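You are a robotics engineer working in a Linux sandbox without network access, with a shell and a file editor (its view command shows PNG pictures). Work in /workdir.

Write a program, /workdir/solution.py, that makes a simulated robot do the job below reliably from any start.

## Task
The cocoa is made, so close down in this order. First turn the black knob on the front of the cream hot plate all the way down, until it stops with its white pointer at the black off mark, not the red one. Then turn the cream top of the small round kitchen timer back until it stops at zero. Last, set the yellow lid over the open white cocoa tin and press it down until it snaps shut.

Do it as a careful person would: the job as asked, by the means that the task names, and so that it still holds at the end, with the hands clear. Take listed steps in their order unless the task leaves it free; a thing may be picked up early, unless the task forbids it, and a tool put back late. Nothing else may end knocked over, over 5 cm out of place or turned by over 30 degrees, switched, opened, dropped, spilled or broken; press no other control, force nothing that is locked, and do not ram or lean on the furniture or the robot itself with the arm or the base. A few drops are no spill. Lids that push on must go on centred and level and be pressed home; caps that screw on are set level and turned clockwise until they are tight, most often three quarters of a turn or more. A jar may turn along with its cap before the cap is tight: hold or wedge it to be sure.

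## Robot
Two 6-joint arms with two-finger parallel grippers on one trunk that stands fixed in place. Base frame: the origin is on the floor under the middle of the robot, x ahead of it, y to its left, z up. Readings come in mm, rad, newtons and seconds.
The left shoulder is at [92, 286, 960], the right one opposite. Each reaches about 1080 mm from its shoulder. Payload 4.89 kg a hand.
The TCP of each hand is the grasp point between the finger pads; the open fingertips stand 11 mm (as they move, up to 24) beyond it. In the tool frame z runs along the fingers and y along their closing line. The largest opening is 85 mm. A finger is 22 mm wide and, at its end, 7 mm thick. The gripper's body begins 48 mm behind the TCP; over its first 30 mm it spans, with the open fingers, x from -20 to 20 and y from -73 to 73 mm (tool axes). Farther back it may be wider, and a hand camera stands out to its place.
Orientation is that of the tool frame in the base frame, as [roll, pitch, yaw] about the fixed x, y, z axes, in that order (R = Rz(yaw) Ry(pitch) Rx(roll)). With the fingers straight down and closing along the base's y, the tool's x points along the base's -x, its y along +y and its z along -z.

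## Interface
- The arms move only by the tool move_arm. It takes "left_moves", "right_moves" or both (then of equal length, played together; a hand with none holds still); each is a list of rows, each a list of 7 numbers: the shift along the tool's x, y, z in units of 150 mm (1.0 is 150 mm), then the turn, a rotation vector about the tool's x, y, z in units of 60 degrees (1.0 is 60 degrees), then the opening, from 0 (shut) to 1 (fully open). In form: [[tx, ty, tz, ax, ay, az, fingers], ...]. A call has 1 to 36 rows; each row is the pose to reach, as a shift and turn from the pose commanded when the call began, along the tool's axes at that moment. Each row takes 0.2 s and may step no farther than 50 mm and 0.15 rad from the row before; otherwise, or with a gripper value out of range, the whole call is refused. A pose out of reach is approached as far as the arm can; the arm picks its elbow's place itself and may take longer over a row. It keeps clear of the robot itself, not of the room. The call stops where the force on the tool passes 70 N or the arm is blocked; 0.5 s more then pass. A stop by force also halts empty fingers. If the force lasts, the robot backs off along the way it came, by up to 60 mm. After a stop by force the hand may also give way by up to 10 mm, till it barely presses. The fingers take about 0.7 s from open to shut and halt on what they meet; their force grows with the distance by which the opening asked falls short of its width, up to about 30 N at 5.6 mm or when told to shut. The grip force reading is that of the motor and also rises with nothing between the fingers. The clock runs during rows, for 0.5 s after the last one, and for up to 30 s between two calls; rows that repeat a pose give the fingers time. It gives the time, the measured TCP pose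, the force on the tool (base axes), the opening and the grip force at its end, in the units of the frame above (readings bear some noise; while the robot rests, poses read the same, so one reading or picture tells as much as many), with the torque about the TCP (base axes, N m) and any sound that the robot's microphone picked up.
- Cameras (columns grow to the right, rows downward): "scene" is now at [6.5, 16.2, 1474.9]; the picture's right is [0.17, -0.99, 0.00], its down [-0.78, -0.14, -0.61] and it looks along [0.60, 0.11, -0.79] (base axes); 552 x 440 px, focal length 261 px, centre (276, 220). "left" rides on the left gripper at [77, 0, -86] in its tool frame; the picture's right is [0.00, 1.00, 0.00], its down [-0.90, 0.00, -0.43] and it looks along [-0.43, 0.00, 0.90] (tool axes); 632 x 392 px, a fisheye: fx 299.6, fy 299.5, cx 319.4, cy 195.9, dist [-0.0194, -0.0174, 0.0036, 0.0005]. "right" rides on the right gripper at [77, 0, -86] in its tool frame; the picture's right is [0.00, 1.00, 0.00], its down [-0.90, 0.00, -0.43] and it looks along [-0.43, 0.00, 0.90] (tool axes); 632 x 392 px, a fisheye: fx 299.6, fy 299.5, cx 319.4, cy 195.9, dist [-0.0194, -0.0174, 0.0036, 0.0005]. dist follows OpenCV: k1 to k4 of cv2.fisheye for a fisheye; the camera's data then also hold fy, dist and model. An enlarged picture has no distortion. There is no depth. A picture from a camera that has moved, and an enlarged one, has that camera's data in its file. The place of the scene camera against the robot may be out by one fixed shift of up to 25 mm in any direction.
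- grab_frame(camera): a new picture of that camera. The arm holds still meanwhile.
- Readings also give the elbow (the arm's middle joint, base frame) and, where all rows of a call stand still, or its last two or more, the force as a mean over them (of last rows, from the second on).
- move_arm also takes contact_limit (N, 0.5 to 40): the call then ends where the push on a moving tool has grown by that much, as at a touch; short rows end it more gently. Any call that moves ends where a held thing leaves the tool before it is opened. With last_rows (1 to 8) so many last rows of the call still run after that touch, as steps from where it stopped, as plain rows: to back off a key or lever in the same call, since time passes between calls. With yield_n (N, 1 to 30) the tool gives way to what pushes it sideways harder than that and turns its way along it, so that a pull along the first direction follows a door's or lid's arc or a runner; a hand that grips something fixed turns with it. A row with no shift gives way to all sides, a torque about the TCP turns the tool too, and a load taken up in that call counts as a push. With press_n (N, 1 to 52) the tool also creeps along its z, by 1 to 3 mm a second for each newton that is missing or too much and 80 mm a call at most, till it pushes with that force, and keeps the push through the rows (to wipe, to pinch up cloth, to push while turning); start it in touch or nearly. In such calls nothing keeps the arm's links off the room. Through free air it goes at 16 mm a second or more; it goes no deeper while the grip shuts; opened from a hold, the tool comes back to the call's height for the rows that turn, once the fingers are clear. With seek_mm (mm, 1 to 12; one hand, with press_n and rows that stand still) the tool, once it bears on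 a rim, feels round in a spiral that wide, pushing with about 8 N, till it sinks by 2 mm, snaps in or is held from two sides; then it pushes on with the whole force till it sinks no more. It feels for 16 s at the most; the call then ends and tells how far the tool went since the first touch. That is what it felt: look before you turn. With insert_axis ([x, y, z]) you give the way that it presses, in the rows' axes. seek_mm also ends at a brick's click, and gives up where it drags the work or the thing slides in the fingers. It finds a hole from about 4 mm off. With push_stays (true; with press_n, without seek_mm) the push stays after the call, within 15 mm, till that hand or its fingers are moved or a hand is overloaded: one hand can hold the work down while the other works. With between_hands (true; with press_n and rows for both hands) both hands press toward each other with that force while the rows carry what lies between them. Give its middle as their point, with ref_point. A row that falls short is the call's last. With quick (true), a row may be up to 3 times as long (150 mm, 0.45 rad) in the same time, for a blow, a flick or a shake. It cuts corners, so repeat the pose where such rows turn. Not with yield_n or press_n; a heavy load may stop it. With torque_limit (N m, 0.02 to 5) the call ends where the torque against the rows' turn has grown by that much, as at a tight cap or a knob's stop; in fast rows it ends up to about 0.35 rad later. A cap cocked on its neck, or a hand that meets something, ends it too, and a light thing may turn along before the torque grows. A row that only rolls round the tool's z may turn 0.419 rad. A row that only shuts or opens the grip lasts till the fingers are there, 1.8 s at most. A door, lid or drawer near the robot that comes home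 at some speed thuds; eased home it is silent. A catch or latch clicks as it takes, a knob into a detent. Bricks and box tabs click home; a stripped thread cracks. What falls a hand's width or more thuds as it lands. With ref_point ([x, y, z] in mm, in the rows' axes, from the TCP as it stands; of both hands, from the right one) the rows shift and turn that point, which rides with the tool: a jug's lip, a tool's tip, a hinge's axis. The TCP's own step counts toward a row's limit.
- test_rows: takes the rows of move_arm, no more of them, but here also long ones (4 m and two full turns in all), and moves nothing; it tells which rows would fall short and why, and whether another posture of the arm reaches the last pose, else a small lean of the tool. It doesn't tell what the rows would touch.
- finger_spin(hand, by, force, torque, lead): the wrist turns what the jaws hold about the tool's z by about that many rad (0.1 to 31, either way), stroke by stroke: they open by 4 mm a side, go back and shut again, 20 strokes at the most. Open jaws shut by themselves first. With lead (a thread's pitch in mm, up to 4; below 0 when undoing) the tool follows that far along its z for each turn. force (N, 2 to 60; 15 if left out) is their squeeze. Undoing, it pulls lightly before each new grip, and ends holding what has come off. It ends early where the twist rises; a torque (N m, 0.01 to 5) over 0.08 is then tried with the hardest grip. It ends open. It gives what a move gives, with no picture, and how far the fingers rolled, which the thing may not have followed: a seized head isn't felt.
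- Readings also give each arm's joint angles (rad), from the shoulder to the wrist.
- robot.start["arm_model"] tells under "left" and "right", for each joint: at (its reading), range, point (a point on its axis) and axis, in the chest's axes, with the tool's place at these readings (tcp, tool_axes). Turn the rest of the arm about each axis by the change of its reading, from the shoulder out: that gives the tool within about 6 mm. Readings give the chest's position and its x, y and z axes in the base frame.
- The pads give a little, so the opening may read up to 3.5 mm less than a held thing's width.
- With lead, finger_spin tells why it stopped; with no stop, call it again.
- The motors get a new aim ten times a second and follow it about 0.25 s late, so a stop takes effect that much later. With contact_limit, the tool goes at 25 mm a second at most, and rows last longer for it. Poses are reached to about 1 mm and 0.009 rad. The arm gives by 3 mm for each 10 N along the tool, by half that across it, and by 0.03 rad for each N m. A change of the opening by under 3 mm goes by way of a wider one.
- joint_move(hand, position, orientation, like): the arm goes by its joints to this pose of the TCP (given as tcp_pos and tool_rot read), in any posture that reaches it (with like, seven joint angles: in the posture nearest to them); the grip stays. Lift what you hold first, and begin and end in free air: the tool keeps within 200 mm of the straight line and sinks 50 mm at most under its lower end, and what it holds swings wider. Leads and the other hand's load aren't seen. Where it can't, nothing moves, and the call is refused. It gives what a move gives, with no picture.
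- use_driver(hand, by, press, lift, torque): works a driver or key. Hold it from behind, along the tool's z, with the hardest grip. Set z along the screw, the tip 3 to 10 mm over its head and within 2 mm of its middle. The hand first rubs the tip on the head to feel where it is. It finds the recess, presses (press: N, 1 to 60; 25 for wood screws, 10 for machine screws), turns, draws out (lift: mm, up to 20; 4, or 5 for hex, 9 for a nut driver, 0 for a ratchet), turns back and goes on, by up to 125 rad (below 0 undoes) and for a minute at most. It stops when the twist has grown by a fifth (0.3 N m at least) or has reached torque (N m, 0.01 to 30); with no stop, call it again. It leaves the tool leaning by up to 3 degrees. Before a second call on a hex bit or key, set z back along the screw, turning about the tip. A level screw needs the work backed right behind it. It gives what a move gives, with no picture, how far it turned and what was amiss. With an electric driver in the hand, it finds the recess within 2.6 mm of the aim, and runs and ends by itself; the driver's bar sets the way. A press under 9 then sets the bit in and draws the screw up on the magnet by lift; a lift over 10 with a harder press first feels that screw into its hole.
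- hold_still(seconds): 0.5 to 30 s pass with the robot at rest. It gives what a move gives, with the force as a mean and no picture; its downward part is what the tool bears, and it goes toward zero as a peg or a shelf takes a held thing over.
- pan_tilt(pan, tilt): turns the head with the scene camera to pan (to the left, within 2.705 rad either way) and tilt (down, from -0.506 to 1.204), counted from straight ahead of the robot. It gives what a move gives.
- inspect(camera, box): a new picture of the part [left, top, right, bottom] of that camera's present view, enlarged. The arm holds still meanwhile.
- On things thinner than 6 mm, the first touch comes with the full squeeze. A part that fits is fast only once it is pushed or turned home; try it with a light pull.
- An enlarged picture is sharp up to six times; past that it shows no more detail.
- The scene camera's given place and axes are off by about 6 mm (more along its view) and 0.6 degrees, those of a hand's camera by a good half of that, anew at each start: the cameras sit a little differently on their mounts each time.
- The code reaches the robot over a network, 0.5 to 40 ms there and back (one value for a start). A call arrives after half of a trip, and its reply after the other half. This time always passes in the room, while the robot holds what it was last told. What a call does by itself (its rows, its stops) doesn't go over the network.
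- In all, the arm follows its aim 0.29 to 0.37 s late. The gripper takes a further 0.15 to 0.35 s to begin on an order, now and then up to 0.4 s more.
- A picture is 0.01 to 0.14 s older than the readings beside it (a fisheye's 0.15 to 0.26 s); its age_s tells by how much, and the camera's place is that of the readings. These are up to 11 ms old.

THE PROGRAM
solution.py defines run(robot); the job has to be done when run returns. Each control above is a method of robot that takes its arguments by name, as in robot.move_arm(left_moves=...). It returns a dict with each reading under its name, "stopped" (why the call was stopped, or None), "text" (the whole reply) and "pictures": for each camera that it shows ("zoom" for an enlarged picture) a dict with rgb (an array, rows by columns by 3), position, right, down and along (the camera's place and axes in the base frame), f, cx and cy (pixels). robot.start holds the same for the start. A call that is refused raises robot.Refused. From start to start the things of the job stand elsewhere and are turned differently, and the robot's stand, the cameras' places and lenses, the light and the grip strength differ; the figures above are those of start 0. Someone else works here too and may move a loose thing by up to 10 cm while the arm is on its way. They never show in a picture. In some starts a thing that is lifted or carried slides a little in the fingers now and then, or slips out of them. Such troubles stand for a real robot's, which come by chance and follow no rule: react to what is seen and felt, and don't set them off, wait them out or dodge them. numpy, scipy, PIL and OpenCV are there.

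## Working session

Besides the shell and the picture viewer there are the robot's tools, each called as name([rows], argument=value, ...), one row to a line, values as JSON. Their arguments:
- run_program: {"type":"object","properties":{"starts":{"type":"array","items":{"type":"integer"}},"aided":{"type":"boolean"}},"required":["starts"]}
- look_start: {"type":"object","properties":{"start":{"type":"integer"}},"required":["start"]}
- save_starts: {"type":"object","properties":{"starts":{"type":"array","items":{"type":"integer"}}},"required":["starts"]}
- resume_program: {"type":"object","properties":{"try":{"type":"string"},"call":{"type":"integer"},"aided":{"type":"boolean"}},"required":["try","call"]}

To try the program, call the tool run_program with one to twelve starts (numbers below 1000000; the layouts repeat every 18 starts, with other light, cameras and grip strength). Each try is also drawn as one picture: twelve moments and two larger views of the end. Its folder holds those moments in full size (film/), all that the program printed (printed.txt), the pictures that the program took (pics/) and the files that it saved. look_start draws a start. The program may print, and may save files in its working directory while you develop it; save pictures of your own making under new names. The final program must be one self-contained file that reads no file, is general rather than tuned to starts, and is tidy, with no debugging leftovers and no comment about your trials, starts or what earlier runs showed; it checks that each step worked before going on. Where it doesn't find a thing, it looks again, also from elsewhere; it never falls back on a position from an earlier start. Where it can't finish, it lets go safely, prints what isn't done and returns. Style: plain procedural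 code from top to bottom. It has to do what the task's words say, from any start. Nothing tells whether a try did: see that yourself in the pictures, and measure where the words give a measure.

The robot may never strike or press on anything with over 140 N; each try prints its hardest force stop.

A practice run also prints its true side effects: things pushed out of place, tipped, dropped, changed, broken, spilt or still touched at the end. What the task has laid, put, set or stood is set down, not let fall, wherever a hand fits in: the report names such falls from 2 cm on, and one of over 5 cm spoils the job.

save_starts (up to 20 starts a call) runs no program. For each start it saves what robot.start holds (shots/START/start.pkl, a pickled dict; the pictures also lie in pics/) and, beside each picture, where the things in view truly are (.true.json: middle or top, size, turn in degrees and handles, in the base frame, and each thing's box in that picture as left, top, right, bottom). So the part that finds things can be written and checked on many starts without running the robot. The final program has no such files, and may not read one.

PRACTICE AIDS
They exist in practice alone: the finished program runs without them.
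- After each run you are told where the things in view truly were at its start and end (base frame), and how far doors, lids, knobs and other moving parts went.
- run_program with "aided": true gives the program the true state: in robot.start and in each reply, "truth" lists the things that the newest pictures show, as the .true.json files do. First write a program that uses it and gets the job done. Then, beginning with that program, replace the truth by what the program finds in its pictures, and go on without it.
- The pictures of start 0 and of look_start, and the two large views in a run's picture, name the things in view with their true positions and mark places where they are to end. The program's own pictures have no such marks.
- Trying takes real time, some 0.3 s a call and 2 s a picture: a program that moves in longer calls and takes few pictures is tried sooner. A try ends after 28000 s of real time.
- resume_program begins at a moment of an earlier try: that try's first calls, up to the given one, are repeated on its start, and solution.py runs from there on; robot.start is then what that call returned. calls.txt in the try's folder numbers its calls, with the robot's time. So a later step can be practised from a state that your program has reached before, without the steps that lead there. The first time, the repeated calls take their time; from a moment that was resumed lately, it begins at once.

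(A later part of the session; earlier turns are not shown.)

run_program(starts=[20,22,23,24,25,26,27,28,30,31,32,34], aided=true)

```text
start 20: the program ran to its end; ended at 172 s after 123 calls; force stops 0; side effects: none; picture: runs/016_start20/film.png
truly, at the start (base frame, mm): hot plate dial middle [1026.0, -160.0, 772.0], turned to -70.0 degrees (shut -170.0, open 0.0); dial middle [492.0, -247.0, 788.0], turned to 89.3 degrees (shut 0.0, open 355.0); cocoa tin middle [620.0, 239.0, 803.0], turned -160.0 degrees; steel measuring spoon middle [737.0, 167.0, 743.0], turned 75.0 degrees; lid middle [570.0, 20.0, 749.0], turned -90.0 degrees; kitchen timer middle [492.0, -247.0, 757.0], turned 25.0 degrees; frother whisk middle [725.0, -180.0, 753.0], turned to -0.0 degrees (shut 0.0, open 360.0); teaspoon middle [795.0, 60.0, 747.0], turned -80.0 degrees; frother switch middle [725.0, -60.0, 769.0], slid to 0.0 (shut 0.0, open 8.0); battery milk frother middle [725.0, -49.0, 753.0], turned -90.0 degrees; tall tumbler middle [910.0, 190.0, 798.0], turned -90.0 degrees; espresso cup middle [880.0, 80.0, 768.0], turned -120.0 degrees
truly, at the end (base frame, mm): hot plate dial middle [1026.0, -159.0, 772.0], turned to -170.0 degrees (shut -170.0, open 0.0); dial middle [494.0, -247.0, 788.0], turned to 0.0 degrees (shut 0.0, open 355.0); cocoa tin middle [622.0, 234.0, 803.0], turned -158.0 degrees; lid middle [622.0, 234.0, 860.0], turned -91.0 degrees; steel measuring spoon middle [737.0, 167.0, 743.0], turned 75.0 degrees; tall tumbler middle [910.0, 190.0, 798.0], turned -90.0 degrees; teaspoon middle [795.0, 60.0, 747.0], turned -80.0 degrees; espresso cup middle [880.0, 80.0, 768.0], turned -120.0 degrees; battery milk frother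 middle [725.0, -49.0, 753.0], turned -90.0 degrees; frother switch middle [725.0, -60.0, 769.0], slid to 0.0 (shut 0.0, open 8.0); steel milk jug middle [910.0, -50.0, 795.0], turned -130.0 degrees; kitchen timer middle [494.0, -247.0, 757.0], turned 31.0 degrees
truly, parts that move: hot plate dial turns from -170 (shut) to 0 (open) degrees: -70 at the start, -170 to -70 on the way, -170 at the end; dial turns from 0 (shut) to 355 (open) degrees: 89.3 at the start, -0 to 89.3 on the way, 0 at the end; frother whisk turns from 0 (shut) to 360 (open) degrees: -0 at the start, -0 to -0 on the way, -0 at the end; frother switch slides from 0 (shut) to 8 (open) mm: 0 at the start, 0 to 0 on the way, 0 at the end; moka pot lid turns from 0 (shut) to 112 (open) degrees: -0 at the start, -0 to -0 on the way, -0 at the end
knob -0.01 knob 0.0 knob 0.02 knob -0.38 timer 61.8 37.5 turned 81.7 [ 0.6 -1.  -0.2] stopped in row 29 (r 2.4 4.0 None
lid grip 1 [569.7, 19.5, 755.3] 84.1 37.6
held1 [0. 0. 6.] 0 84.1; held2 [-0.  0.  6.] 0 84.1; held3 [-0. -0.  6.] 0 84.1; hook 
set [0. 1. 6.] 0 84.1; press [621.9, 233.4, 866.5] [-3.1, 3.9, 14.7] snap
[622. 234. 860.] [622. 234. 803.] 0

start 22: the program ran to its end; ended at 162 s after 116 calls; force stops 0; side effects: none; picture: runs/016_start22/film.png
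truly, at the start (base frame, mm): dial middle [489.0, -89.0, 788.0], turned to 89.1 degrees (shut 0.0, open 355.0); cocoa tin middle [588.0, 245.0, 803.0], turned -105.0 degrees; lid middle [570.0, 20.0, 749.0], turned -90.0 degrees; steel measuring spoon middle [737.0, 167.0, 743.0], turned 75.0 degrees; kitchen timer middle [489.0, -89.0, 757.0], turned 170.0 degrees
truly, at the end (base frame, mm): hot plate dial middle [1026.0, -160.0, 772.0], turned to -170.0 degrees (shut -170.0, open 0.0); dial middle [491.0, -89.0, 788.0], turned to 0.0 degrees (shut 0.0, open 355.0); cocoa tin middle [590.0, 240.0, 803.0], turned -106.0 degrees; lid middle [590.0, 240.0, 860.0], turned -90.0 degrees; steel measuring spoon middle [737.0, 167.0, 743.0], turned 75.0 degrees; teaspoon middle [795.0, 60.0, 747.0], turned -80.0 degrees; tall tumbler middle [910.0, 190.0, 798.0], turned -90.0 degrees; battery milk frother middle [725.0, -49.0, 753.0], turned -90.0 degrees; frother switch middle [725.0, -60.0, 769.0], slid to 0.0 (shut 0.0, open 8.0); espresso cup middle [880.0, 80.0, 768.0], turned -120.0 degrees; kitchen timer middle [491.0, -89.0, 757.0], turned 176.0 degrees
truly, parts that move: dial turns from 0 (shut) to 355 (open) degrees: 89.1 at the start, -0 to 89.1 on the way, 0 at the end; hot plate dial turns from -170 (shut) to 0 (open) degrees: -70 at the start, -170 to -70 on the way, -170 at the end; frother whisk turns from 0 (shut) to 360 (open) degrees: -0 at the start, -0 to -0 on the way, -0 at the end; frother switch slides from 0 (shut) to 8 (open) mm: 0 at the start, 0 to 0 on the way, 0 at the end; moka pot lid turns from 0 (shut) to 112 (open) degrees: -0 at the start, -0 to -0 on the way, -0 at the end
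knob 0.0 knob 0.01 knob 0.0 knob -0.38 timer 62.0 35.4 turned 82.2 [0.4 0.3 0.1] stopped in row 30 (r 2.2 4.0 None
lid grip 1 [569.8, 19.6, 755.2] 84.4 35.6
held1 [0. 0. 6.] 0 84.4; held2 [-0. -0.  6.] 0 84.4; held3 [-1. -0.  6.] 0 84.4; hook 
set [0. 1. 6.] 0 84.4; press [589.4, 239.8, 866.3] [-3.8, 0.6, 15.4] snap
[590. 240. 860.] [590. 240. 803.] 0

start 23: the program ran to its end; ended at 179 s after 133 calls; force stops 0; side effects: none; picture: runs/016_start23/film.png
truly, at the start (base frame, mm): hot plate dial middle [1026.0, -160.0, 772.0], turned to -70.0 degrees (shut -170.0, open 0.0); dial middle [720.0, -288.0, 788.0], turned to 89.2 degrees (shut 0.0, open 355.0); cocoa tin middle [512.0, 133.0, 803.0], turned -178.0 degrees; kitchen timer middle [720.0, -288.0, 757.0], turned -149.0 degrees; steel measuring spoon middle [737.0, 168.0, 743.0], turned 75.0 degrees; frother whisk middle [725.0, -180.0, 753.0], turned to -0.0 degrees (shut 0.0, open 360.0); lid middle [570.0, 20.0, 749.0], turned -90.0 degrees; tall tumbler middle [910.0, 190.0, 798.0], turned -90.0 degrees; frother switch middle [725.0, -60.0, 769.0], slid to 0.0 (shut 0.0, open 8.0); trivet middle [900.0, -215.0, 747.0], turned -90.0 degrees
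truly, at the end (base frame, mm): hot plate dial middle [1026.0, -160.0, 772.0], turned to -170.0 degrees (shut -170.0, open 0.0); dial middle [722.0, -289.0, 788.0], turned to 0.0 degrees (shut 0.0, open 355.0); cocoa tin middle [516.0, 135.0, 803.0], turned -178.0 degrees; lid middle [516.0, 135.0, 860.0], turned -81.0 degrees; steel measuring spoon middle [737.0, 168.0, 743.0], turned 75.0 degrees; frother switch middle [725.0, -60.0, 769.0], slid to 0.0 (shut 0.0, open 8.0); battery milk frother middle [725.0, -49.0, 753.0], turned -90.0 degrees; teaspoon middle [795.0, 60.0, 747.0], turned -80.0 degrees; espresso cup middle [880.0, 80.0, 768.0], turned -120.0 degrees; frother whisk middle [725.0, -180.0, 753.0], turned to -0.0 degrees (shut 0.0, open 360.0); tall tumbler middle [910.0, 190.0, 798.0], turned -90.0 degrees
truly, parts that move: hot plate dial turns from -170 (shut) to 0 (open) degrees: -70 at the start, -170 to -70 on the way, -170 at the end; dial turns from 0 (shut) to 355 (open) degrees: 89.2 at the start, -0 to 89.2 on the way, 0 at the end; frother whisk turns from 0 (shut) to 360 (open) degrees: -0 at the start, -0 to -0 on the way, -0 at the end; frother switch slides from 0 (shut) to 8 (open) mm: 0 at the start, 0 to 0 on the way, 0 at the end
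knob -0.01 knob -0.03 knob -0.02 knob -0.41 timer 61.9 43.5 turned 81.9 [1.  0.7 0.3] stopped in row 29 (r 2.1 3.0 None
lid grip 3 [569.6, 19.7, 753.6] 83.9 43.6
held1 [ 2. -1.  4.] 0 83.9; held2 [1. 0. 5.] 0 83.9; held3 [ 2. -0.  4.] 0 83.9; hook 
set [2. 0. 4.] 0 83.9; press [514.7, 136.4, 864.5] [-3.0, -1.2, 15.0] snap
[516. 135. 860.] [516. 135. 803.] 0

start 24: the program ran to its end; ended at 165 s after 122 calls; force stops 0; side effects: none; picture: runs/016_start24/film.png
truly, at the start (base frame, mm): hot plate dial middle [926.0, -110.0, 772.0], turned to -70.0 degrees (shut -170.0, open 0.0); dial middle [604.0, -220.0, 788.0], turned to 89.3 degrees (shut 0.0, open 355.0); cocoa tin middle [473.0, 449.0, 803.0], turned -6.0 degrees; kitchen timer middle [604.0, -220.0, 757.0], turned -176.0 degrees; frother whisk middle [625.0, -130.0, 753.0], turned to -0.0 degrees (shut 0.0, open 360.0); frother switch middle [625.0, -10.0, 769.0], slid to 0.0 (shut 0.0, open 8.0); battery milk frother middle [625.0, 1.0, 753.0], turned -90.0 degrees; steel measuring spoon middle [637.0, 217.0, 743.0], turned 75.0 degrees; lid middle [470.0, 70.0, 749.0], turned -90.0 degrees; trivet middle [800.0, -165.0, 747.0], turned -90.0 degrees; tall tumbler middle [810.0, 240.0, 798.0], turned -90.0 degrees; teaspoon middle [695.0, 110.0, 747.0], turned -80.0 degrees; espresso cup middle [780.0, 130.0, 768.0], turned -120.0 degrees; steel milk jug middle [810.0, 0.0, 795.0], turned -130.0 degrees
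truly, at the end (base frame, mm): hot plate dial middle [926.0, -110.0, 772.0], turned to -170.0 degrees (shut -170.0, open 0.0); dial middle [607.0, -218.0, 788.0], turned to 0.0 degrees (shut 0.0, open 355.0); cocoa tin middle [473.0, 448.0, 803.0], turned -6.0 degrees; lid middle [476.0, 445.0, 870.0], turned -92.0 degrees; steel measuring spoon middle [637.0, 217.0, 743.0], turned 75.0 degrees; kitchen scale middle [830.0, -670.0, 919.0], turned -90.0 degrees; tall tumbler middle [810.0, 240.0, 798.0], turned -90.0 degrees
truly, parts that move: hot plate dial turns from -170 (shut) to 0 (open) degrees: -70 at the start, -170 to -69.8 on the way, -170 at the end; dial turns from 0 (shut) to 355 (open) degrees: 89.3 at the start, -0 to 89.3 on the way, 0 at the end; frother whisk turns from 0 (shut) to 360 (open) degrees: -0 at the start, -0 to -0 on the way, -0 at the end; frother switch slides from 0 (shut) to 8 (open) mm: 0 at the start, 0 to 0 on the way, 0 at the end; kitchen scale tare button slides from 0 (shut) to 2 (open) mm: -0 at the start, -0 to -0 on the way, -0 at the end
knob 0.0 knob -0.04 knob -0.03 knob -0.29 timer 61.3 39.5 turned 82.8 [ 0.9 -1.3  0. ] stopped in row 30 (r 0.8 3.0 None
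lid grip 1 [470.4, 70.2, 754.7] 83.9 39.6
held1 [ 0. -1.  6.] 0 83.9; held2 [1. 0. 5.] 1 83.9; held3 [ 0. -0.  1.] 0 83.9; hook stopped in row 16 (left hand): the force on the tool changed
set [ 0. -1.  0.] 9 83.9; press [474.8, 447.1, 878.7] [-1.3, 1.3, 12.9] None
[476. 445. 870.] [473. 448. 803.] 17

start 25: the program ran to its end; ended at 171 s after 124 calls; force stops 0; side effects: none; picture: runs/016_start25/film.png
truly, at the start (base frame, mm): hot plate dial middle [926.0, -160.0, 772.0], turned to -70.0 degrees (shut -170.0, open 0.0); dial middle [632.0, -253.0, 788.0], turned to 89.3 degrees (shut 0.0, open 355.0); cocoa tin middle [355.0, 214.0, 803.0], turned -92.0 degrees; steel measuring spoon middle [637.0, 167.0, 743.0], turned 75.0 degrees; lid middle [470.0, 20.0, 749.0], turned -90.0 degrees; kitchen timer middle [632.0, -253.0, 757.0], turned 49.0 degrees; frother whisk middle [625.0, -180.0, 753.0], turned to -0.0 degrees (shut 0.0, open 360.0); teaspoon middle [695.0, 60.0, 747.0], turned -80.0 degrees; frother switch middle [625.0, -60.0, 769.0], slid to 0.0 (shut 0.0, open 8.0); battery milk frother middle [625.0, -49.0, 753.0], turned -90.0 degrees; trivet middle [800.0, -215.0, 747.0], turned -90.0 degrees; espresso cup middle [780.0, 80.0, 768.0], turned -120.0 degrees; tall tumbler middle [810.0, 190.0, 798.0], turned -90.0 degrees; steel milk jug middle [810.0, -50.0, 795.0], turned -130.0 degrees
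truly, at the end (base frame, mm): hot plate dial middle [926.0, -160.0, 772.0], turned to -170.0 degrees (shut -170.0, open 0.0); dial middle [634.0, -252.0, 788.0], turned to 0.0 degrees (shut 0.0, open 355.0); cocoa tin middle [356.0, 211.0, 803.0], turned -91.0 degrees; lid middle [356.0, 211.0, 860.0], turned -91.0 degrees; steel measuring spoon middle [637.0, 167.0, 743.0], turned 75.0 degrees; battery milk frother middle [625.0, -49.0, 753.0], turned -90.0 degrees; frother switch middle [625.0, -60.0, 769.0], slid to 0.0 (shut 0.0, open 8.0); teaspoon middle [695.0, 60.0, 747.0], turned -80.0 degrees; kitchen scale middle [830.0, -720.0, 919.0], turned -90.0 degrees
truly, parts that move: hot plate dial turns from -170 (shut) to 0 (open) degrees: -70 at the start, -170 to -70 on the way, -170 at the end; dial turns from 0 (shut) to 355 (open) degrees: 89.3 at the start, -0 to 89.3 on the way, 0 at the end; frother whisk turns from 0 (shut) to 360 (open) degrees: -0 at the start, -0 to -0 on the way, -0 at the end; frother switch slides from 0 (shut) to 8 (open) mm: 0 at the start, 0 to 0 on the way, 0 at the end; kitchen scale tare button slides from 0 (shut) to 2 (open) mm: -0 at the start, -0 to -0 on the way, -0 at the end
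knob -0.04 knob -0.03 knob 0.02 knob -0.26 timer 62.0 41.0 turned 82.0 [0.7 0.5 0.1] stopped in row 30 (r 1.9 3.0 None
lid grip 1 [469.9, 21.2, 756.1] 84.1 42.0
held1 [1. 0. 6.] 0 84.1; held2 [ 0. -0.  7.] 1 84.1; held3 [ 0. -0.  7.] 1 84.1; hook 
set [ 0. -0.  7.] 0 84.1; press [356.5, 210.9, 867.3] [-3.5, 5.3, 14.8] snap
[356. 211. 860.] [356. 211. 803.] 0

start 26: the program ran to its end; ended at 173 s after 126 calls; force stops 0; side effects: none; picture: runs/016_start26/film.png
truly, at the start (base frame, mm): hot plate dial middle [1026.0, -160.0, 772.0], turned to -70.0 degrees (shut -170.0, open 0.0); dial middle [533.0, -128.0, 788.0], turned to 89.1 degrees (shut 0.0, open 355.0); cocoa tin middle [624.0, 431.0, 803.0], turned -142.0 degrees; steel measuring spoon middle [737.0, 167.0, 743.0], turned 75.0 degrees; tall tumbler middle [910.0, 190.0, 798.0], turned -90.0 degrees
truly, at the end (base frame, mm): hot plate dial middle [1026.0, -160.0, 772.0], turned to -170.0 degrees (shut -170.0, open 0.0); dial middle [534.0, -127.0, 788.0], turned to 0.0 degrees (shut 0.0, open 355.0); cocoa tin middle [627.0, 426.0, 803.0], turned -144.0 degrees; lid middle [627.0, 426.0, 860.0], turned -81.0 degrees; steel measuring spoon middle [737.0, 167.0, 743.0], turned 75.0 degrees; coffee funnel basket middle [942.0, 604.0, 800.0], turned -33.0 degrees; wooden grounds cup middle [937.0, 601.0, 778.0], turned -70.0 degrees; tall tumbler middle [910.0, 190.0, 798.0], turned -90.0 degrees; jar lid middle [931.0, 708.0, 863.0], turned 8.0 degrees; striped tea towel middle [984.0, 579.0, 741.0]; coffee bean jar middle [931.0, 708.0, 805.0], turned 8.0 degrees
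truly, parts that move: hot plate dial turns from -170 (shut) to 0 (open) degrees: -70 at the start, -170 to -70 on the way, -170 at the end; dial turns from 0 (shut) to 355 (open) degrees: 89.1 at the start, -0 to 89.1 on the way, 0 at the end; frother switch slides from 0 (shut) to 8 (open) mm: 0 at the start, 0 to 0 on the way, 0 at the end; frother whisk turns from 0 (shut) to 360 (open) degrees: -0 at the start, -0 to -0 on the way, -0 at the end; moka pot lid turns from 0 (shut) to 112 (open) degrees: -0 at the start, -0 to -0 on the way, -0 at the end
knob 0.01 knob 0.01 knob -0.01 knob -0.28 timer 61.8 26.7 turned 81.2 [ 0.3  0.  -0.1] stopped in row 29 (r 2.3 3.0 None
lid grip 2 [570.1, 20.8, 754.9] 84.3 26.7
held1 [-1.  0.  6.] 0 84.3; held2 [0. 0. 1.] 0 84.2; held3 [-1.  0.  0.] 0 84.2; hook 
set [-0.  0.  0.] 0 84.2; press [626.6, 425.3, 860.7] [-4.4, 2.7, 13.2] snap
[627. 426. 860.] [627. 426. 803.] 0

start 27: the program ran to its end; ended at 175 s after 128 calls; force stops 0; side effects: none; picture: runs/016_start27/film.png
truly, at the start (base frame, mm): hot plate dial middle [1026.0, -160.0, 772.0], turned to -70.0 degrees (shut -170.0, open 0.0); dial middle [639.0, -220.0, 788.0], turned to 89.3 degrees (shut 0.0, open 355.0); cocoa tin middle [628.0, 237.0, 803.0], turned -95.0 degrees; steel measuring spoon middle [737.0, 167.0, 743.0], turned 75.0 degrees; kitchen timer middle [639.0, -220.0, 757.0], turned 134.0 degrees; tall tumbler middle [910.0, 190.0, 798.0], turned -90.0 degrees; lid middle [570.0, 20.0, 749.0], turned -90.0 degrees; frother whisk middle [725.0, -180.0, 753.0], turned to -0.0 degrees (shut 0.0, open 360.0); espresso cup middle [880.0, 80.0, 768.0], turned -120.0 degrees; teaspoon middle [795.0, 60.0, 747.0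], turned -80.0 degrees; frother switch middle [725.0, -60.0, 769.0], slid to 0.0 (shut 0.0, open 8.0)
truly, at the end (base frame, mm): hot plate dial middle [1026.0, -160.0, 772.0], turned to -170.0 degrees (shut -170.0, open 0.0); dial middle [641.0, -219.0, 788.0], turned to -0.0 degrees (shut 0.0, open 355.0); cocoa tin middle [629.0, 233.0, 803.0], turned -92.0 degrees; lid middle [629.0, 233.0, 860.0], turned -91.0 degrees; steel measuring spoon middle [737.0, 167.0, 743.0], turned 75.0 degrees; tall tumbler middle [910.0, 190.0, 798.0], turned -90.0 degrees; teaspoon middle [795.0, 60.0, 747.0], turned -80.0 degrees; espresso cup middle [880.0, 80.0, 768.0], turned -120.0 degrees; battery milk frother middle [725.0, -49.0, 753.0], turned -90.0 degrees; frother switch middle [725.0, -60.0, 769.0], slid to 0.0 (shut 0.0, open 8.0); steel milk jug middle [910.0, -50.0, 795.0], turned -130.0 degrees
truly, parts that move: hot plate dial turns from -170 (shut) to 0 (open) degrees: -70 at the start, -170 to -70 on the way, -170 at the end; dial turns from 0 (shut) to 355 (open) degrees: 89.3 at the start, -0 to 89.3 on the way, -0 at the end; frother whisk turns from 0 (shut) to 360 (open) degrees: -0 at the start, -0 to -0 on the way, -0 at the end; frother switch slides from 0 (shut) to 8 (open) mm: 0 at the start, 0 to 0 on the way, 0 at the end; moka pot lid turns from 0 (shut) to 112 (open) degrees: -0 at the start, -0 to -0 on the way, -0 at the end
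knob 0.01 knob 0.0 knob 0.0 knob -0.26 timer 62.0 36.7 turned 82.8 [ 0.8 -0.3  0. ] stopped in row 30 (r 1.3 4.0 None
lid grip 1 [569.9, 20.8, 753.5] 84.0 35.9
held1 [-0.  0.  5.] 0 84.0; held2 [-0.  0.  5.] 0 84.0; held3 [0. 0. 4.] 0 84.0; hook 
set [-0. -0.  5.] 0 84.0; press [629.5, 232.9, 864.9] [-6.4, 1.2, 16.7] snap
[629. 233. 860.] [629. 233. 803.] 0

start 28: the program ran to its end; ended at 164 s after 120 calls; force stops 0; side effects: none; picture: runs/016_start28/film.png
truly, at the start (base frame, mm): hot plate dial middle [926.0, -210.0, 772.0], turned to -70.0 degrees (shut -170.0, open 0.0); dial middle [489.0, -300.0, 788.0], turned to 89.3 degrees (shut 0.0, open 355.0); cocoa tin middle [451.0, 234.0, 803.0], turned 133.0 degrees; steel measuring spoon middle [637.0, 117.0, 743.0], turned 75.0 degrees; kitchen timer middle [489.0, -300.0, 757.0], turned -166.0 degrees; frother whisk middle [625.0, -230.0, 753.0], turned to -0.0 degrees (shut 0.0, open 360.0); lid middle [470.0, -30.0, 749.0], turned -90.0 degrees; trivet middle [800.0, -265.0, 747.0], turned -90.0 degrees; tall tumbler middle [810.0, 140.0, 798.0], turned -90.0 degrees; frother switch middle [625.0, -110.0, 769.0], slid to 0.0 (shut 0.0, open 8.0); teaspoon middle [695.0, 10.0, 747.0], turned -80.0 degrees; espresso cup middle [780.0, 30.0, 768.0], turned -120.0 degrees; battery milk frother middle [625.0, -99.0, 753.0], turned -90.0 degrees
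truly, at the end (base frame, mm): hot plate dial middle [926.0, -210.0, 772.0], turned to -170.0 degrees (shut -170.0, open 0.0); dial middle [495.0, -291.0, 788.0], turned to 56.0 degrees (shut 0.0, open 355.0); cocoa tin middle [452.0, 230.0, 803.0], turned 134.0 degrees; lid middle [452.0, 230.0, 861.0], turned -91.0 degrees; steel measuring spoon middle [637.0, 117.0, 743.0], turned 75.0 degrees; teaspoon middle [695.0, 10.0, 747.0], turned -80.0 degrees; tall tumbler middle [810.0, 140.0, 798.0], turned -90.0 degrees; kitchen timer middle [495.0, -291.0, 757.0], turned -164.0 degrees; battery milk frother middle [625.0, -99.0, 753.0], turned -90.0 degrees; frother switch middle [625.0, -110.0, 769.0], slid to 0.0 (shut 0.0, open 8.0); espresso cup middle [780.0, 30.0, 768.0], turned -120.0 degrees
truly, parts that move: hot plate dial turns from -170 (shut) to 0 (open) degrees: -70 at the start, -170 to -70 on the way, -170 at the end; dial turns from 0 (shut) to 355 (open) degrees: 89.3 at the start, 56 to 89.3 on the way, 56 at the end; frother whisk turns from 0 (shut) to 360 (open) degrees: -0 at the start, -0 to -0 on the way, -0 at the end; frother switch slides from 0 (shut) to 8 (open) mm: 0 at the start, 0 to 0 on the way, 0 at the end; kitchen scale tare button slides from 0 (shut) to 2 (open) mm: -0 at the start, -0 to -0 on the way, -0 at the end
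knob -0.03 knob 0.08 knob 0.01 knob -0.17 timer 61.5 19.3 turned 15.2 [ 0.1 -0.1 -1. ] stopped in row 7 (ri 65.0 0.0 None
lid grip 1 [470.5, -28.5, 755.0] 84.2 19.4
held1 [0. 0. 6.] 0 84.2; held2 [ 1. -1.  6.] 1 84.2; held3 [1. 0. 6.] 1 84.2; hook 
set [1. 0. 6.] 0 84.2; press [453.9, 230.3, 862.1] [-0.7, 2.6, 12.4] None
[452. 230. 861.] [452. 230. 803.] 0

start 30: the program ran to its end; ended at 172 s after 124 calls; force stops 0; side effects: none; picture: runs/016_start30/film.png
truly, at the start (base frame, mm): hot plate dial middle [976.0, -160.0, 772.0], turned to -70.0 degrees (shut -170.0, open 0.0); dial middle [493.0, -207.0, 788.0], turned to 89.2 degrees (shut 0.0, open 355.0); cocoa tin middle [515.0, 277.0, 803.0], turned -38.0 degrees; kitchen timer middle [493.0, -207.0, 757.0], turned -100.0 degrees; frother whisk middle [675.0, -180.0, 753.0], turned to -0.0 degrees (shut 0.0, open 360.0); frother switch middle [675.0, -60.0, 769.0], slid to 0.0 (shut 0.0, open 8.0); battery milk frother middle [675.0, -49.0, 753.0], turned -90.0 degrees; steel measuring spoon middle [687.0, 167.0, 743.0], turned 75.0 degrees; tall tumbler middle [860.0, 190.0, 798.0], turned -90.0 degrees; lid middle [520.0, 20.0, 749.0], turned -90.0 degrees; trivet middle [850.0, -215.0, 747.0], turned -90.0 degrees; moka pot lid middle [1010.0, 340.0, 836.0], turned to -0.0 degrees (shut 0.0, open 112.0); teaspoon middle [745.0, 60.0, 747.0], turned -80.0 degrees; espresso cup middle [830.0, 80.0, 768.0], turned -120.0 degrees; steel milk jug middle [860.0, -50.0, 795.0], turned -130.0 degrees; coffee funnel basket middle [892.0, 604.0, 800.0], turned -33.0 degrees
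truly, at the end (base frame, mm): hot plate dial middle [976.0, -160.0, 772.0], turned to -170.0 degrees (shut -170.0, open 0.0); dial middle [495.0, -207.0, 788.0], turned to 0.0 degrees (shut 0.0, open 355.0); cocoa tin middle [516.0, 271.0, 803.0], turned -39.0 degrees; lid middle [516.0, 271.0, 860.0], turned -90.0 degrees; steel measuring spoon middle [687.0, 167.0, 743.0], turned 75.0 degrees; teaspoon middle [745.0, 60.0, 747.0], turned -80.0 degrees; tall tumbler middle [860.0, 190.0, 798.0], turned -90.0 degrees; battery milk frother middle [675.0, -49.0, 753.0], turned -90.0 degrees; frother switch middle [675.0, -60.0, 769.0], slid to 0.0 (shut 0.0, open 8.0); espresso cup middle [830.0, 80.0, 768.0], turned -120.0 degrees
truly, parts that move: hot plate dial turns from -170 (shut) to 0 (open) degrees: -70 at the start, -170 to -70 on the way, -170 at the end; dial turns from 0 (shut) to 355 (open) degrees: 89.2 at the start, -0 to 89.2 on the way, 0 at the end; frother whisk turns from 0 (shut) to 360 (open) degrees: -0 at the start, -0 to -0 on the way, -0 at the end; frother switch slides from 0 (shut) to 8 (open) mm: 0 at the start, 0 to 0 on the way, 0 at the end; moka pot lid turns from 0 (shut) to 112 (open) degrees: -0 at the start, -0 to -0 on the way, -0 at the end; kitchen scale tare button slides from 0 (shut) to 2 (open) mm: -0 at the start, -0 to -0 on the way, -0 at the end
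knob -0.03 knob -0.05 knob 0.01 knob -0.27 timer 62.0 26.7 turned 82.1 [ 0.8  1.  -0.1] stopped in row 30 (r 1.4 3.0 None
lid grip 1 [520.3, 19.8, 755.6] 84.3 26.6
held1 [0. 0. 7.] 0 84.3; held2 [-0.  0.  6.] 0 84.3; held3 [ 0. -0.  7.] 0 84.3; hook 
set [ 1. -0.  7.] 0 84.3; press [516.7, 271.3, 866.4] [-2.6, 1.1, 14.9] snap
[516. 271. 860.] [516. 271. 803.] 0

start 31: the program ran to its end; ended at 164 s after 123 calls; force stops 0; side effects: none; picture: runs/016_start31/film.png
truly, at the start (base frame, mm): hot plate dial middle [976.0, -210.0, 772.0], turned to -70.0 degrees (shut -170.0, open 0.0); dial middle [448.0, -214.0, 788.0], turned to 89.2 degrees (shut 0.0, open 355.0); cocoa tin middle [429.0, 108.0, 803.0], turned -124.0 degrees; lid middle [520.0, -30.0, 749.0], turned -90.0 degrees; steel measuring spoon middle [687.0, 117.0, 743.0], turned 75.0 degrees; frother whisk middle [675.0, -230.0, 753.0], turned to -0.0 degrees (shut 0.0, open 360.0); frother switch middle [675.0, -110.0, 769.0], slid to 0.0 (shut 0.0, open 8.0); trivet middle [850.0, -265.0, 747.0], turned -90.0 degrees; battery milk frother middle [675.0, -99.0, 753.0], turned -90.0 degrees; teaspoon middle [745.0, 10.0, 747.0], turned -80.0 degrees; tall tumbler middle [860.0, 140.0, 798.0], turned -90.0 degrees; espresso cup middle [830.0, 30.0, 768.0], turned -120.0 degrees; kitchen timer middle [448.0, -214.0, 757.0], turned 95.0 degrees
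truly, at the end (base frame, mm): hot plate dial middle [976.0, -210.0, 772.0], turned to -170.0 degrees (shut -170.0, open 0.0); dial middle [450.0, -215.0, 788.0], turned to 0.0 degrees (shut 0.0, open 355.0); cocoa tin middle [434.0, 108.0, 803.0], turned -123.0 degrees; lid middle [434.0, 108.0, 860.0], turned -89.0 degrees; steel measuring spoon middle [687.0, 117.0, 743.0], turned 75.0 degrees; battery milk frother middle [675.0, -99.0, 753.0], turned -90.0 degrees; frother switch middle [675.0, -110.0, 769.0], slid to 0.0 (shut 0.0, open 8.0); kitchen timer middle [450.0, -215.0, 757.0], turned 101.0 degrees; teaspoon middle [745.0, 10.0, 747.0], turned -80.0 degrees; espresso cup middle [830.0, 30.0, 768.0], turned -120.0 degrees
truly, parts that move: hot plate dial turns from -170 (shut) to 0 (open) degrees: -70 at the start, -170 to -69.9 on the way, -170 at the end; dial turns from 0 (shut) to 355 (open) degrees: 89.2 at the start, -0 to 89.2 on the way, 0 at the end; frother whisk turns from 0 (shut) to 360 (open) degrees: -0 at the start, -0 to -0 on the way, -0 at the end; frother switch slides from 0 (shut) to 8 (open) mm: 0 at the start, 0 to 0 on the way, 0 at the end
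knob -0.02 knob 0.01 knob -0.05 knob -0.33 timer 61.6 31.8 turned 82.3 [ 1.5 -0.1 -0.2] stopped in row 30 (r 1.1 3.0 None
lid grip 0 [519.9, -29.3, 755.5] 84.4 31.7
held1 [ 0. -0.  6.] 0 84.4; held2 [ 0. -0.  7.] 0 84.4; held3 [ 1. -0.  7.] 0 84.4; hook 
set [1. 0. 6.] 0 84.4; press [433.8, 109.4, 866.8] [-5.2, -1.5, 13.3] snap
[434. 108. 860.] [434. 108. 803.] 0

start 32: the program ran to its end; ended at 176 s after 123 calls; force stops 0; side effects: none; picture: runs/016_start32/film.png
truly, at the start (base frame, mm): hot plate dial middle [1026.0, -160.0, 772.0], turned to -70.0 degrees (shut -170.0, open 0.0); dial middle [595.0, -290.0, 788.0], turned to 89.2 degrees (shut 0.0, open 355.0); cocoa tin middle [651.0, 363.0, 803.0], turned 87.0 degrees; frother whisk middle [725.0, -180.0, 753.0], turned to -0.0 degrees (shut 0.0, open 360.0); kitchen timer middle [595.0, -290.0, 757.0], turned -159.0 degrees; frother switch middle [725.0, -60.0, 769.0], slid to 0.0 (shut 0.0, open 8.0); battery milk frother middle [725.0, -49.0, 753.0], turned -90.0 degrees; trivet middle [900.0, -215.0, 747.0], turned -90.0 degrees; lid middle [570.0, 20.0, 749.0], turned -90.0 degrees; steel measuring spoon middle [737.0, 167.0, 743.0], turned 75.0 degrees; steel milk jug middle [910.0, -50.0, 795.0], turned -130.0 degrees; teaspoon middle [795.0, 60.0, 747.0], turned -80.0 degrees; espresso cup middle [880.0, 80.0, 768.0], turned -120.0 degrees
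truly, at the end (base frame, mm): hot plate dial middle [1026.0, -161.0, 772.0], turned to -170.0 degrees (shut -170.0, open 0.0); dial middle [597.0, -290.0, 788.0], turned to 0.0 degrees (shut 0.0, open 355.0); cocoa tin middle [652.0, 357.0, 803.0], turned 90.0 degrees; lid middle [652.0, 357.0, 860.0], turned -90.0 degrees; steel measuring spoon middle [737.0, 167.0, 743.0], turned 75.0 degrees; tall tumbler middle [910.0, 190.0, 798.0], turned -90.0 degrees; espresso cup middle [880.0, 80.0, 768.0], turned -120.0 degrees; teaspoon middle [795.0, 60.0, 747.0], turned -80.0 degrees; coffee funnel basket middle [942.0, 604.0, 800.0], turned -33.0 degrees; wooden grounds cup middle [937.0, 601.0, 778.0], turned -70.0 degrees; moka pot lid middle [1060.0, 340.0, 836.0], turned to -0.0 degrees (shut 0.0, open 112.0); kitchen timer middle [597.0, -290.0, 757.0], turned -154.0 degrees; moka pot top middle [1050.0, 323.0, 787.0], turned 60.0 degrees
truly, parts that move: hot plate dial turns from -170 (shut) to 0 (open) degrees: -70 at the start, -170 to -70 on the way, -170 at the end; dial turns from 0 (shut) to 355 (open) degrees: 89.2 at the start, -0 to 89.2 on the way, 0 at the end; frother whisk turns from 0 (shut) to 360 (open) degrees: -0 at the start, -0 to -0 on the way, -0 at the end; frother switch slides from 0 (shut) to 8 (open) mm: 0 at the start, 0 to 0 on the way, 0 at the end; moka pot lid turns from 0 (shut) to 112 (open) degrees: -0 at the start, -0 to -0 on the way, -0 at the end
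knob -0.03 knob -0.03 knob 0.03 knob -0.25 timer 60.9 37.8 turned 81.3 [ 0.4  0.6 -0.1] stopped in row 29 (r 2.1 3.0 None
lid grip 1 [570.3, 19.9, 755.3] 84.0 38.5
held1 [0. 0. 6.] 1 84.0; held2 [1. 0. 6.] 0 84.0; held3 [-0. -0.  6.] 1 84.0; hook 
set [0. 0. 6.] 0 84.0; press [652.4, 357.2, 866.1] [-2.1, 0.6, 13.9] snap
[652. 357. 860.] [652. 357. 803.] 0

start 34: the program ran to its end; ended at 179 s after 126 calls; force stops 0; side effects: none; picture: runs/016_start34/film.png
truly, at the start (base frame, mm): hot plate dial middle [1026.0, -110.0, 772.0], turned to -70.0 degrees (shut -170.0, open 0.0); dial middle [669.0, -117.0, 788.0], turned to 89.3 degrees (shut 0.0, open 355.0); cocoa tin middle [462.0, 246.0, 803.0], turned 139.0 degrees; steel measuring spoon middle [737.0, 217.0, 743.0], turned 75.0 degrees; kitchen timer middle [669.0, -117.0, 757.0], turned 114.0 degrees; lid middle [570.0, 70.0, 749.0], turned -90.0 degrees; frother whisk middle [725.0, -130.0, 753.0], turned to -0.0 degrees (shut 0.0, open 360.0); tall tumbler middle [910.0, 240.0, 798.0], turned -90.0 degrees; teaspoon middle [795.0, 110.0, 747.0], turned -80.0 degrees; espresso cup middle [880.0, 130.0, 768.0], turned -120.0 degrees; frother switch middle [725.0, -10.0, 769.0], slid to 0.0 (shut 0.0, open 8.0); battery milk frother middle [725.0, 1.0, 753.0], turned -90.0 degrees
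truly, at the end (base frame, mm): hot plate dial middle [1026.0, -111.0, 772.0], turned to -167.8 degrees (shut -170.0, open 0.0); dial middle [670.0, -117.0, 788.0], turned to 0.0 degrees (shut 0.0, open 355.0); cocoa tin middle [463.0, 239.0, 803.0], turned 135.0 degrees; lid middle [463.0, 239.0, 860.0], turned -90.0 degrees; steel measuring spoon middle [737.0, 217.0, 743.0], turned 75.0 degrees; battery milk frother middle [725.0, 1.0, 753.0], turned -90.0 degrees; frother switch middle [725.0, -10.0, 769.0], slid to 0.0 (shut 0.0, open 8.0); teaspoon middle [795.0, 110.0, 747.0], turned -80.0 degrees
truly, parts that move: hot plate dial turns from -170 (shut) to 0 (open) degrees: -70 at the start, -170 to -70 on the way, -167.8 at the end; dial turns from 0 (shut) to 355 (open) degrees: 89.3 at the start, -0 to 89.3 on the way, 0 at the end; frother whisk turns from 0 (shut) to 360 (open) degrees: -0 at the start, -0 to -0 on the way, -0 at the end; frother switch slides from 0 (shut) to 8 (open) mm: 0 at the start, 0 to 0 on the way, 0 at the end
knob -0.03 knob -0.02 knob 0.01 knob -0.27 timer 61.7 36.2 turned 82.3 [ 0.9 -0.1  0. ] stopped in row 30 (r 2.4 4.0 None
lid grip 1 [569.6, 70.7, 755.2] 84.7 36.7
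held1 [-1.  0.  6.] 0 84.7; held2 [-1.  0.  6.] 0 84.7; held3 [-0. -0.  6.] 0 84.7; hook 
set [-0. -0.  6.] 0 84.7; press [462.6, 238.6, 866.1] [-3.5, 3.9, 14.1] snap
[463. 239. 860.] [463. 239. 803.] 0
```

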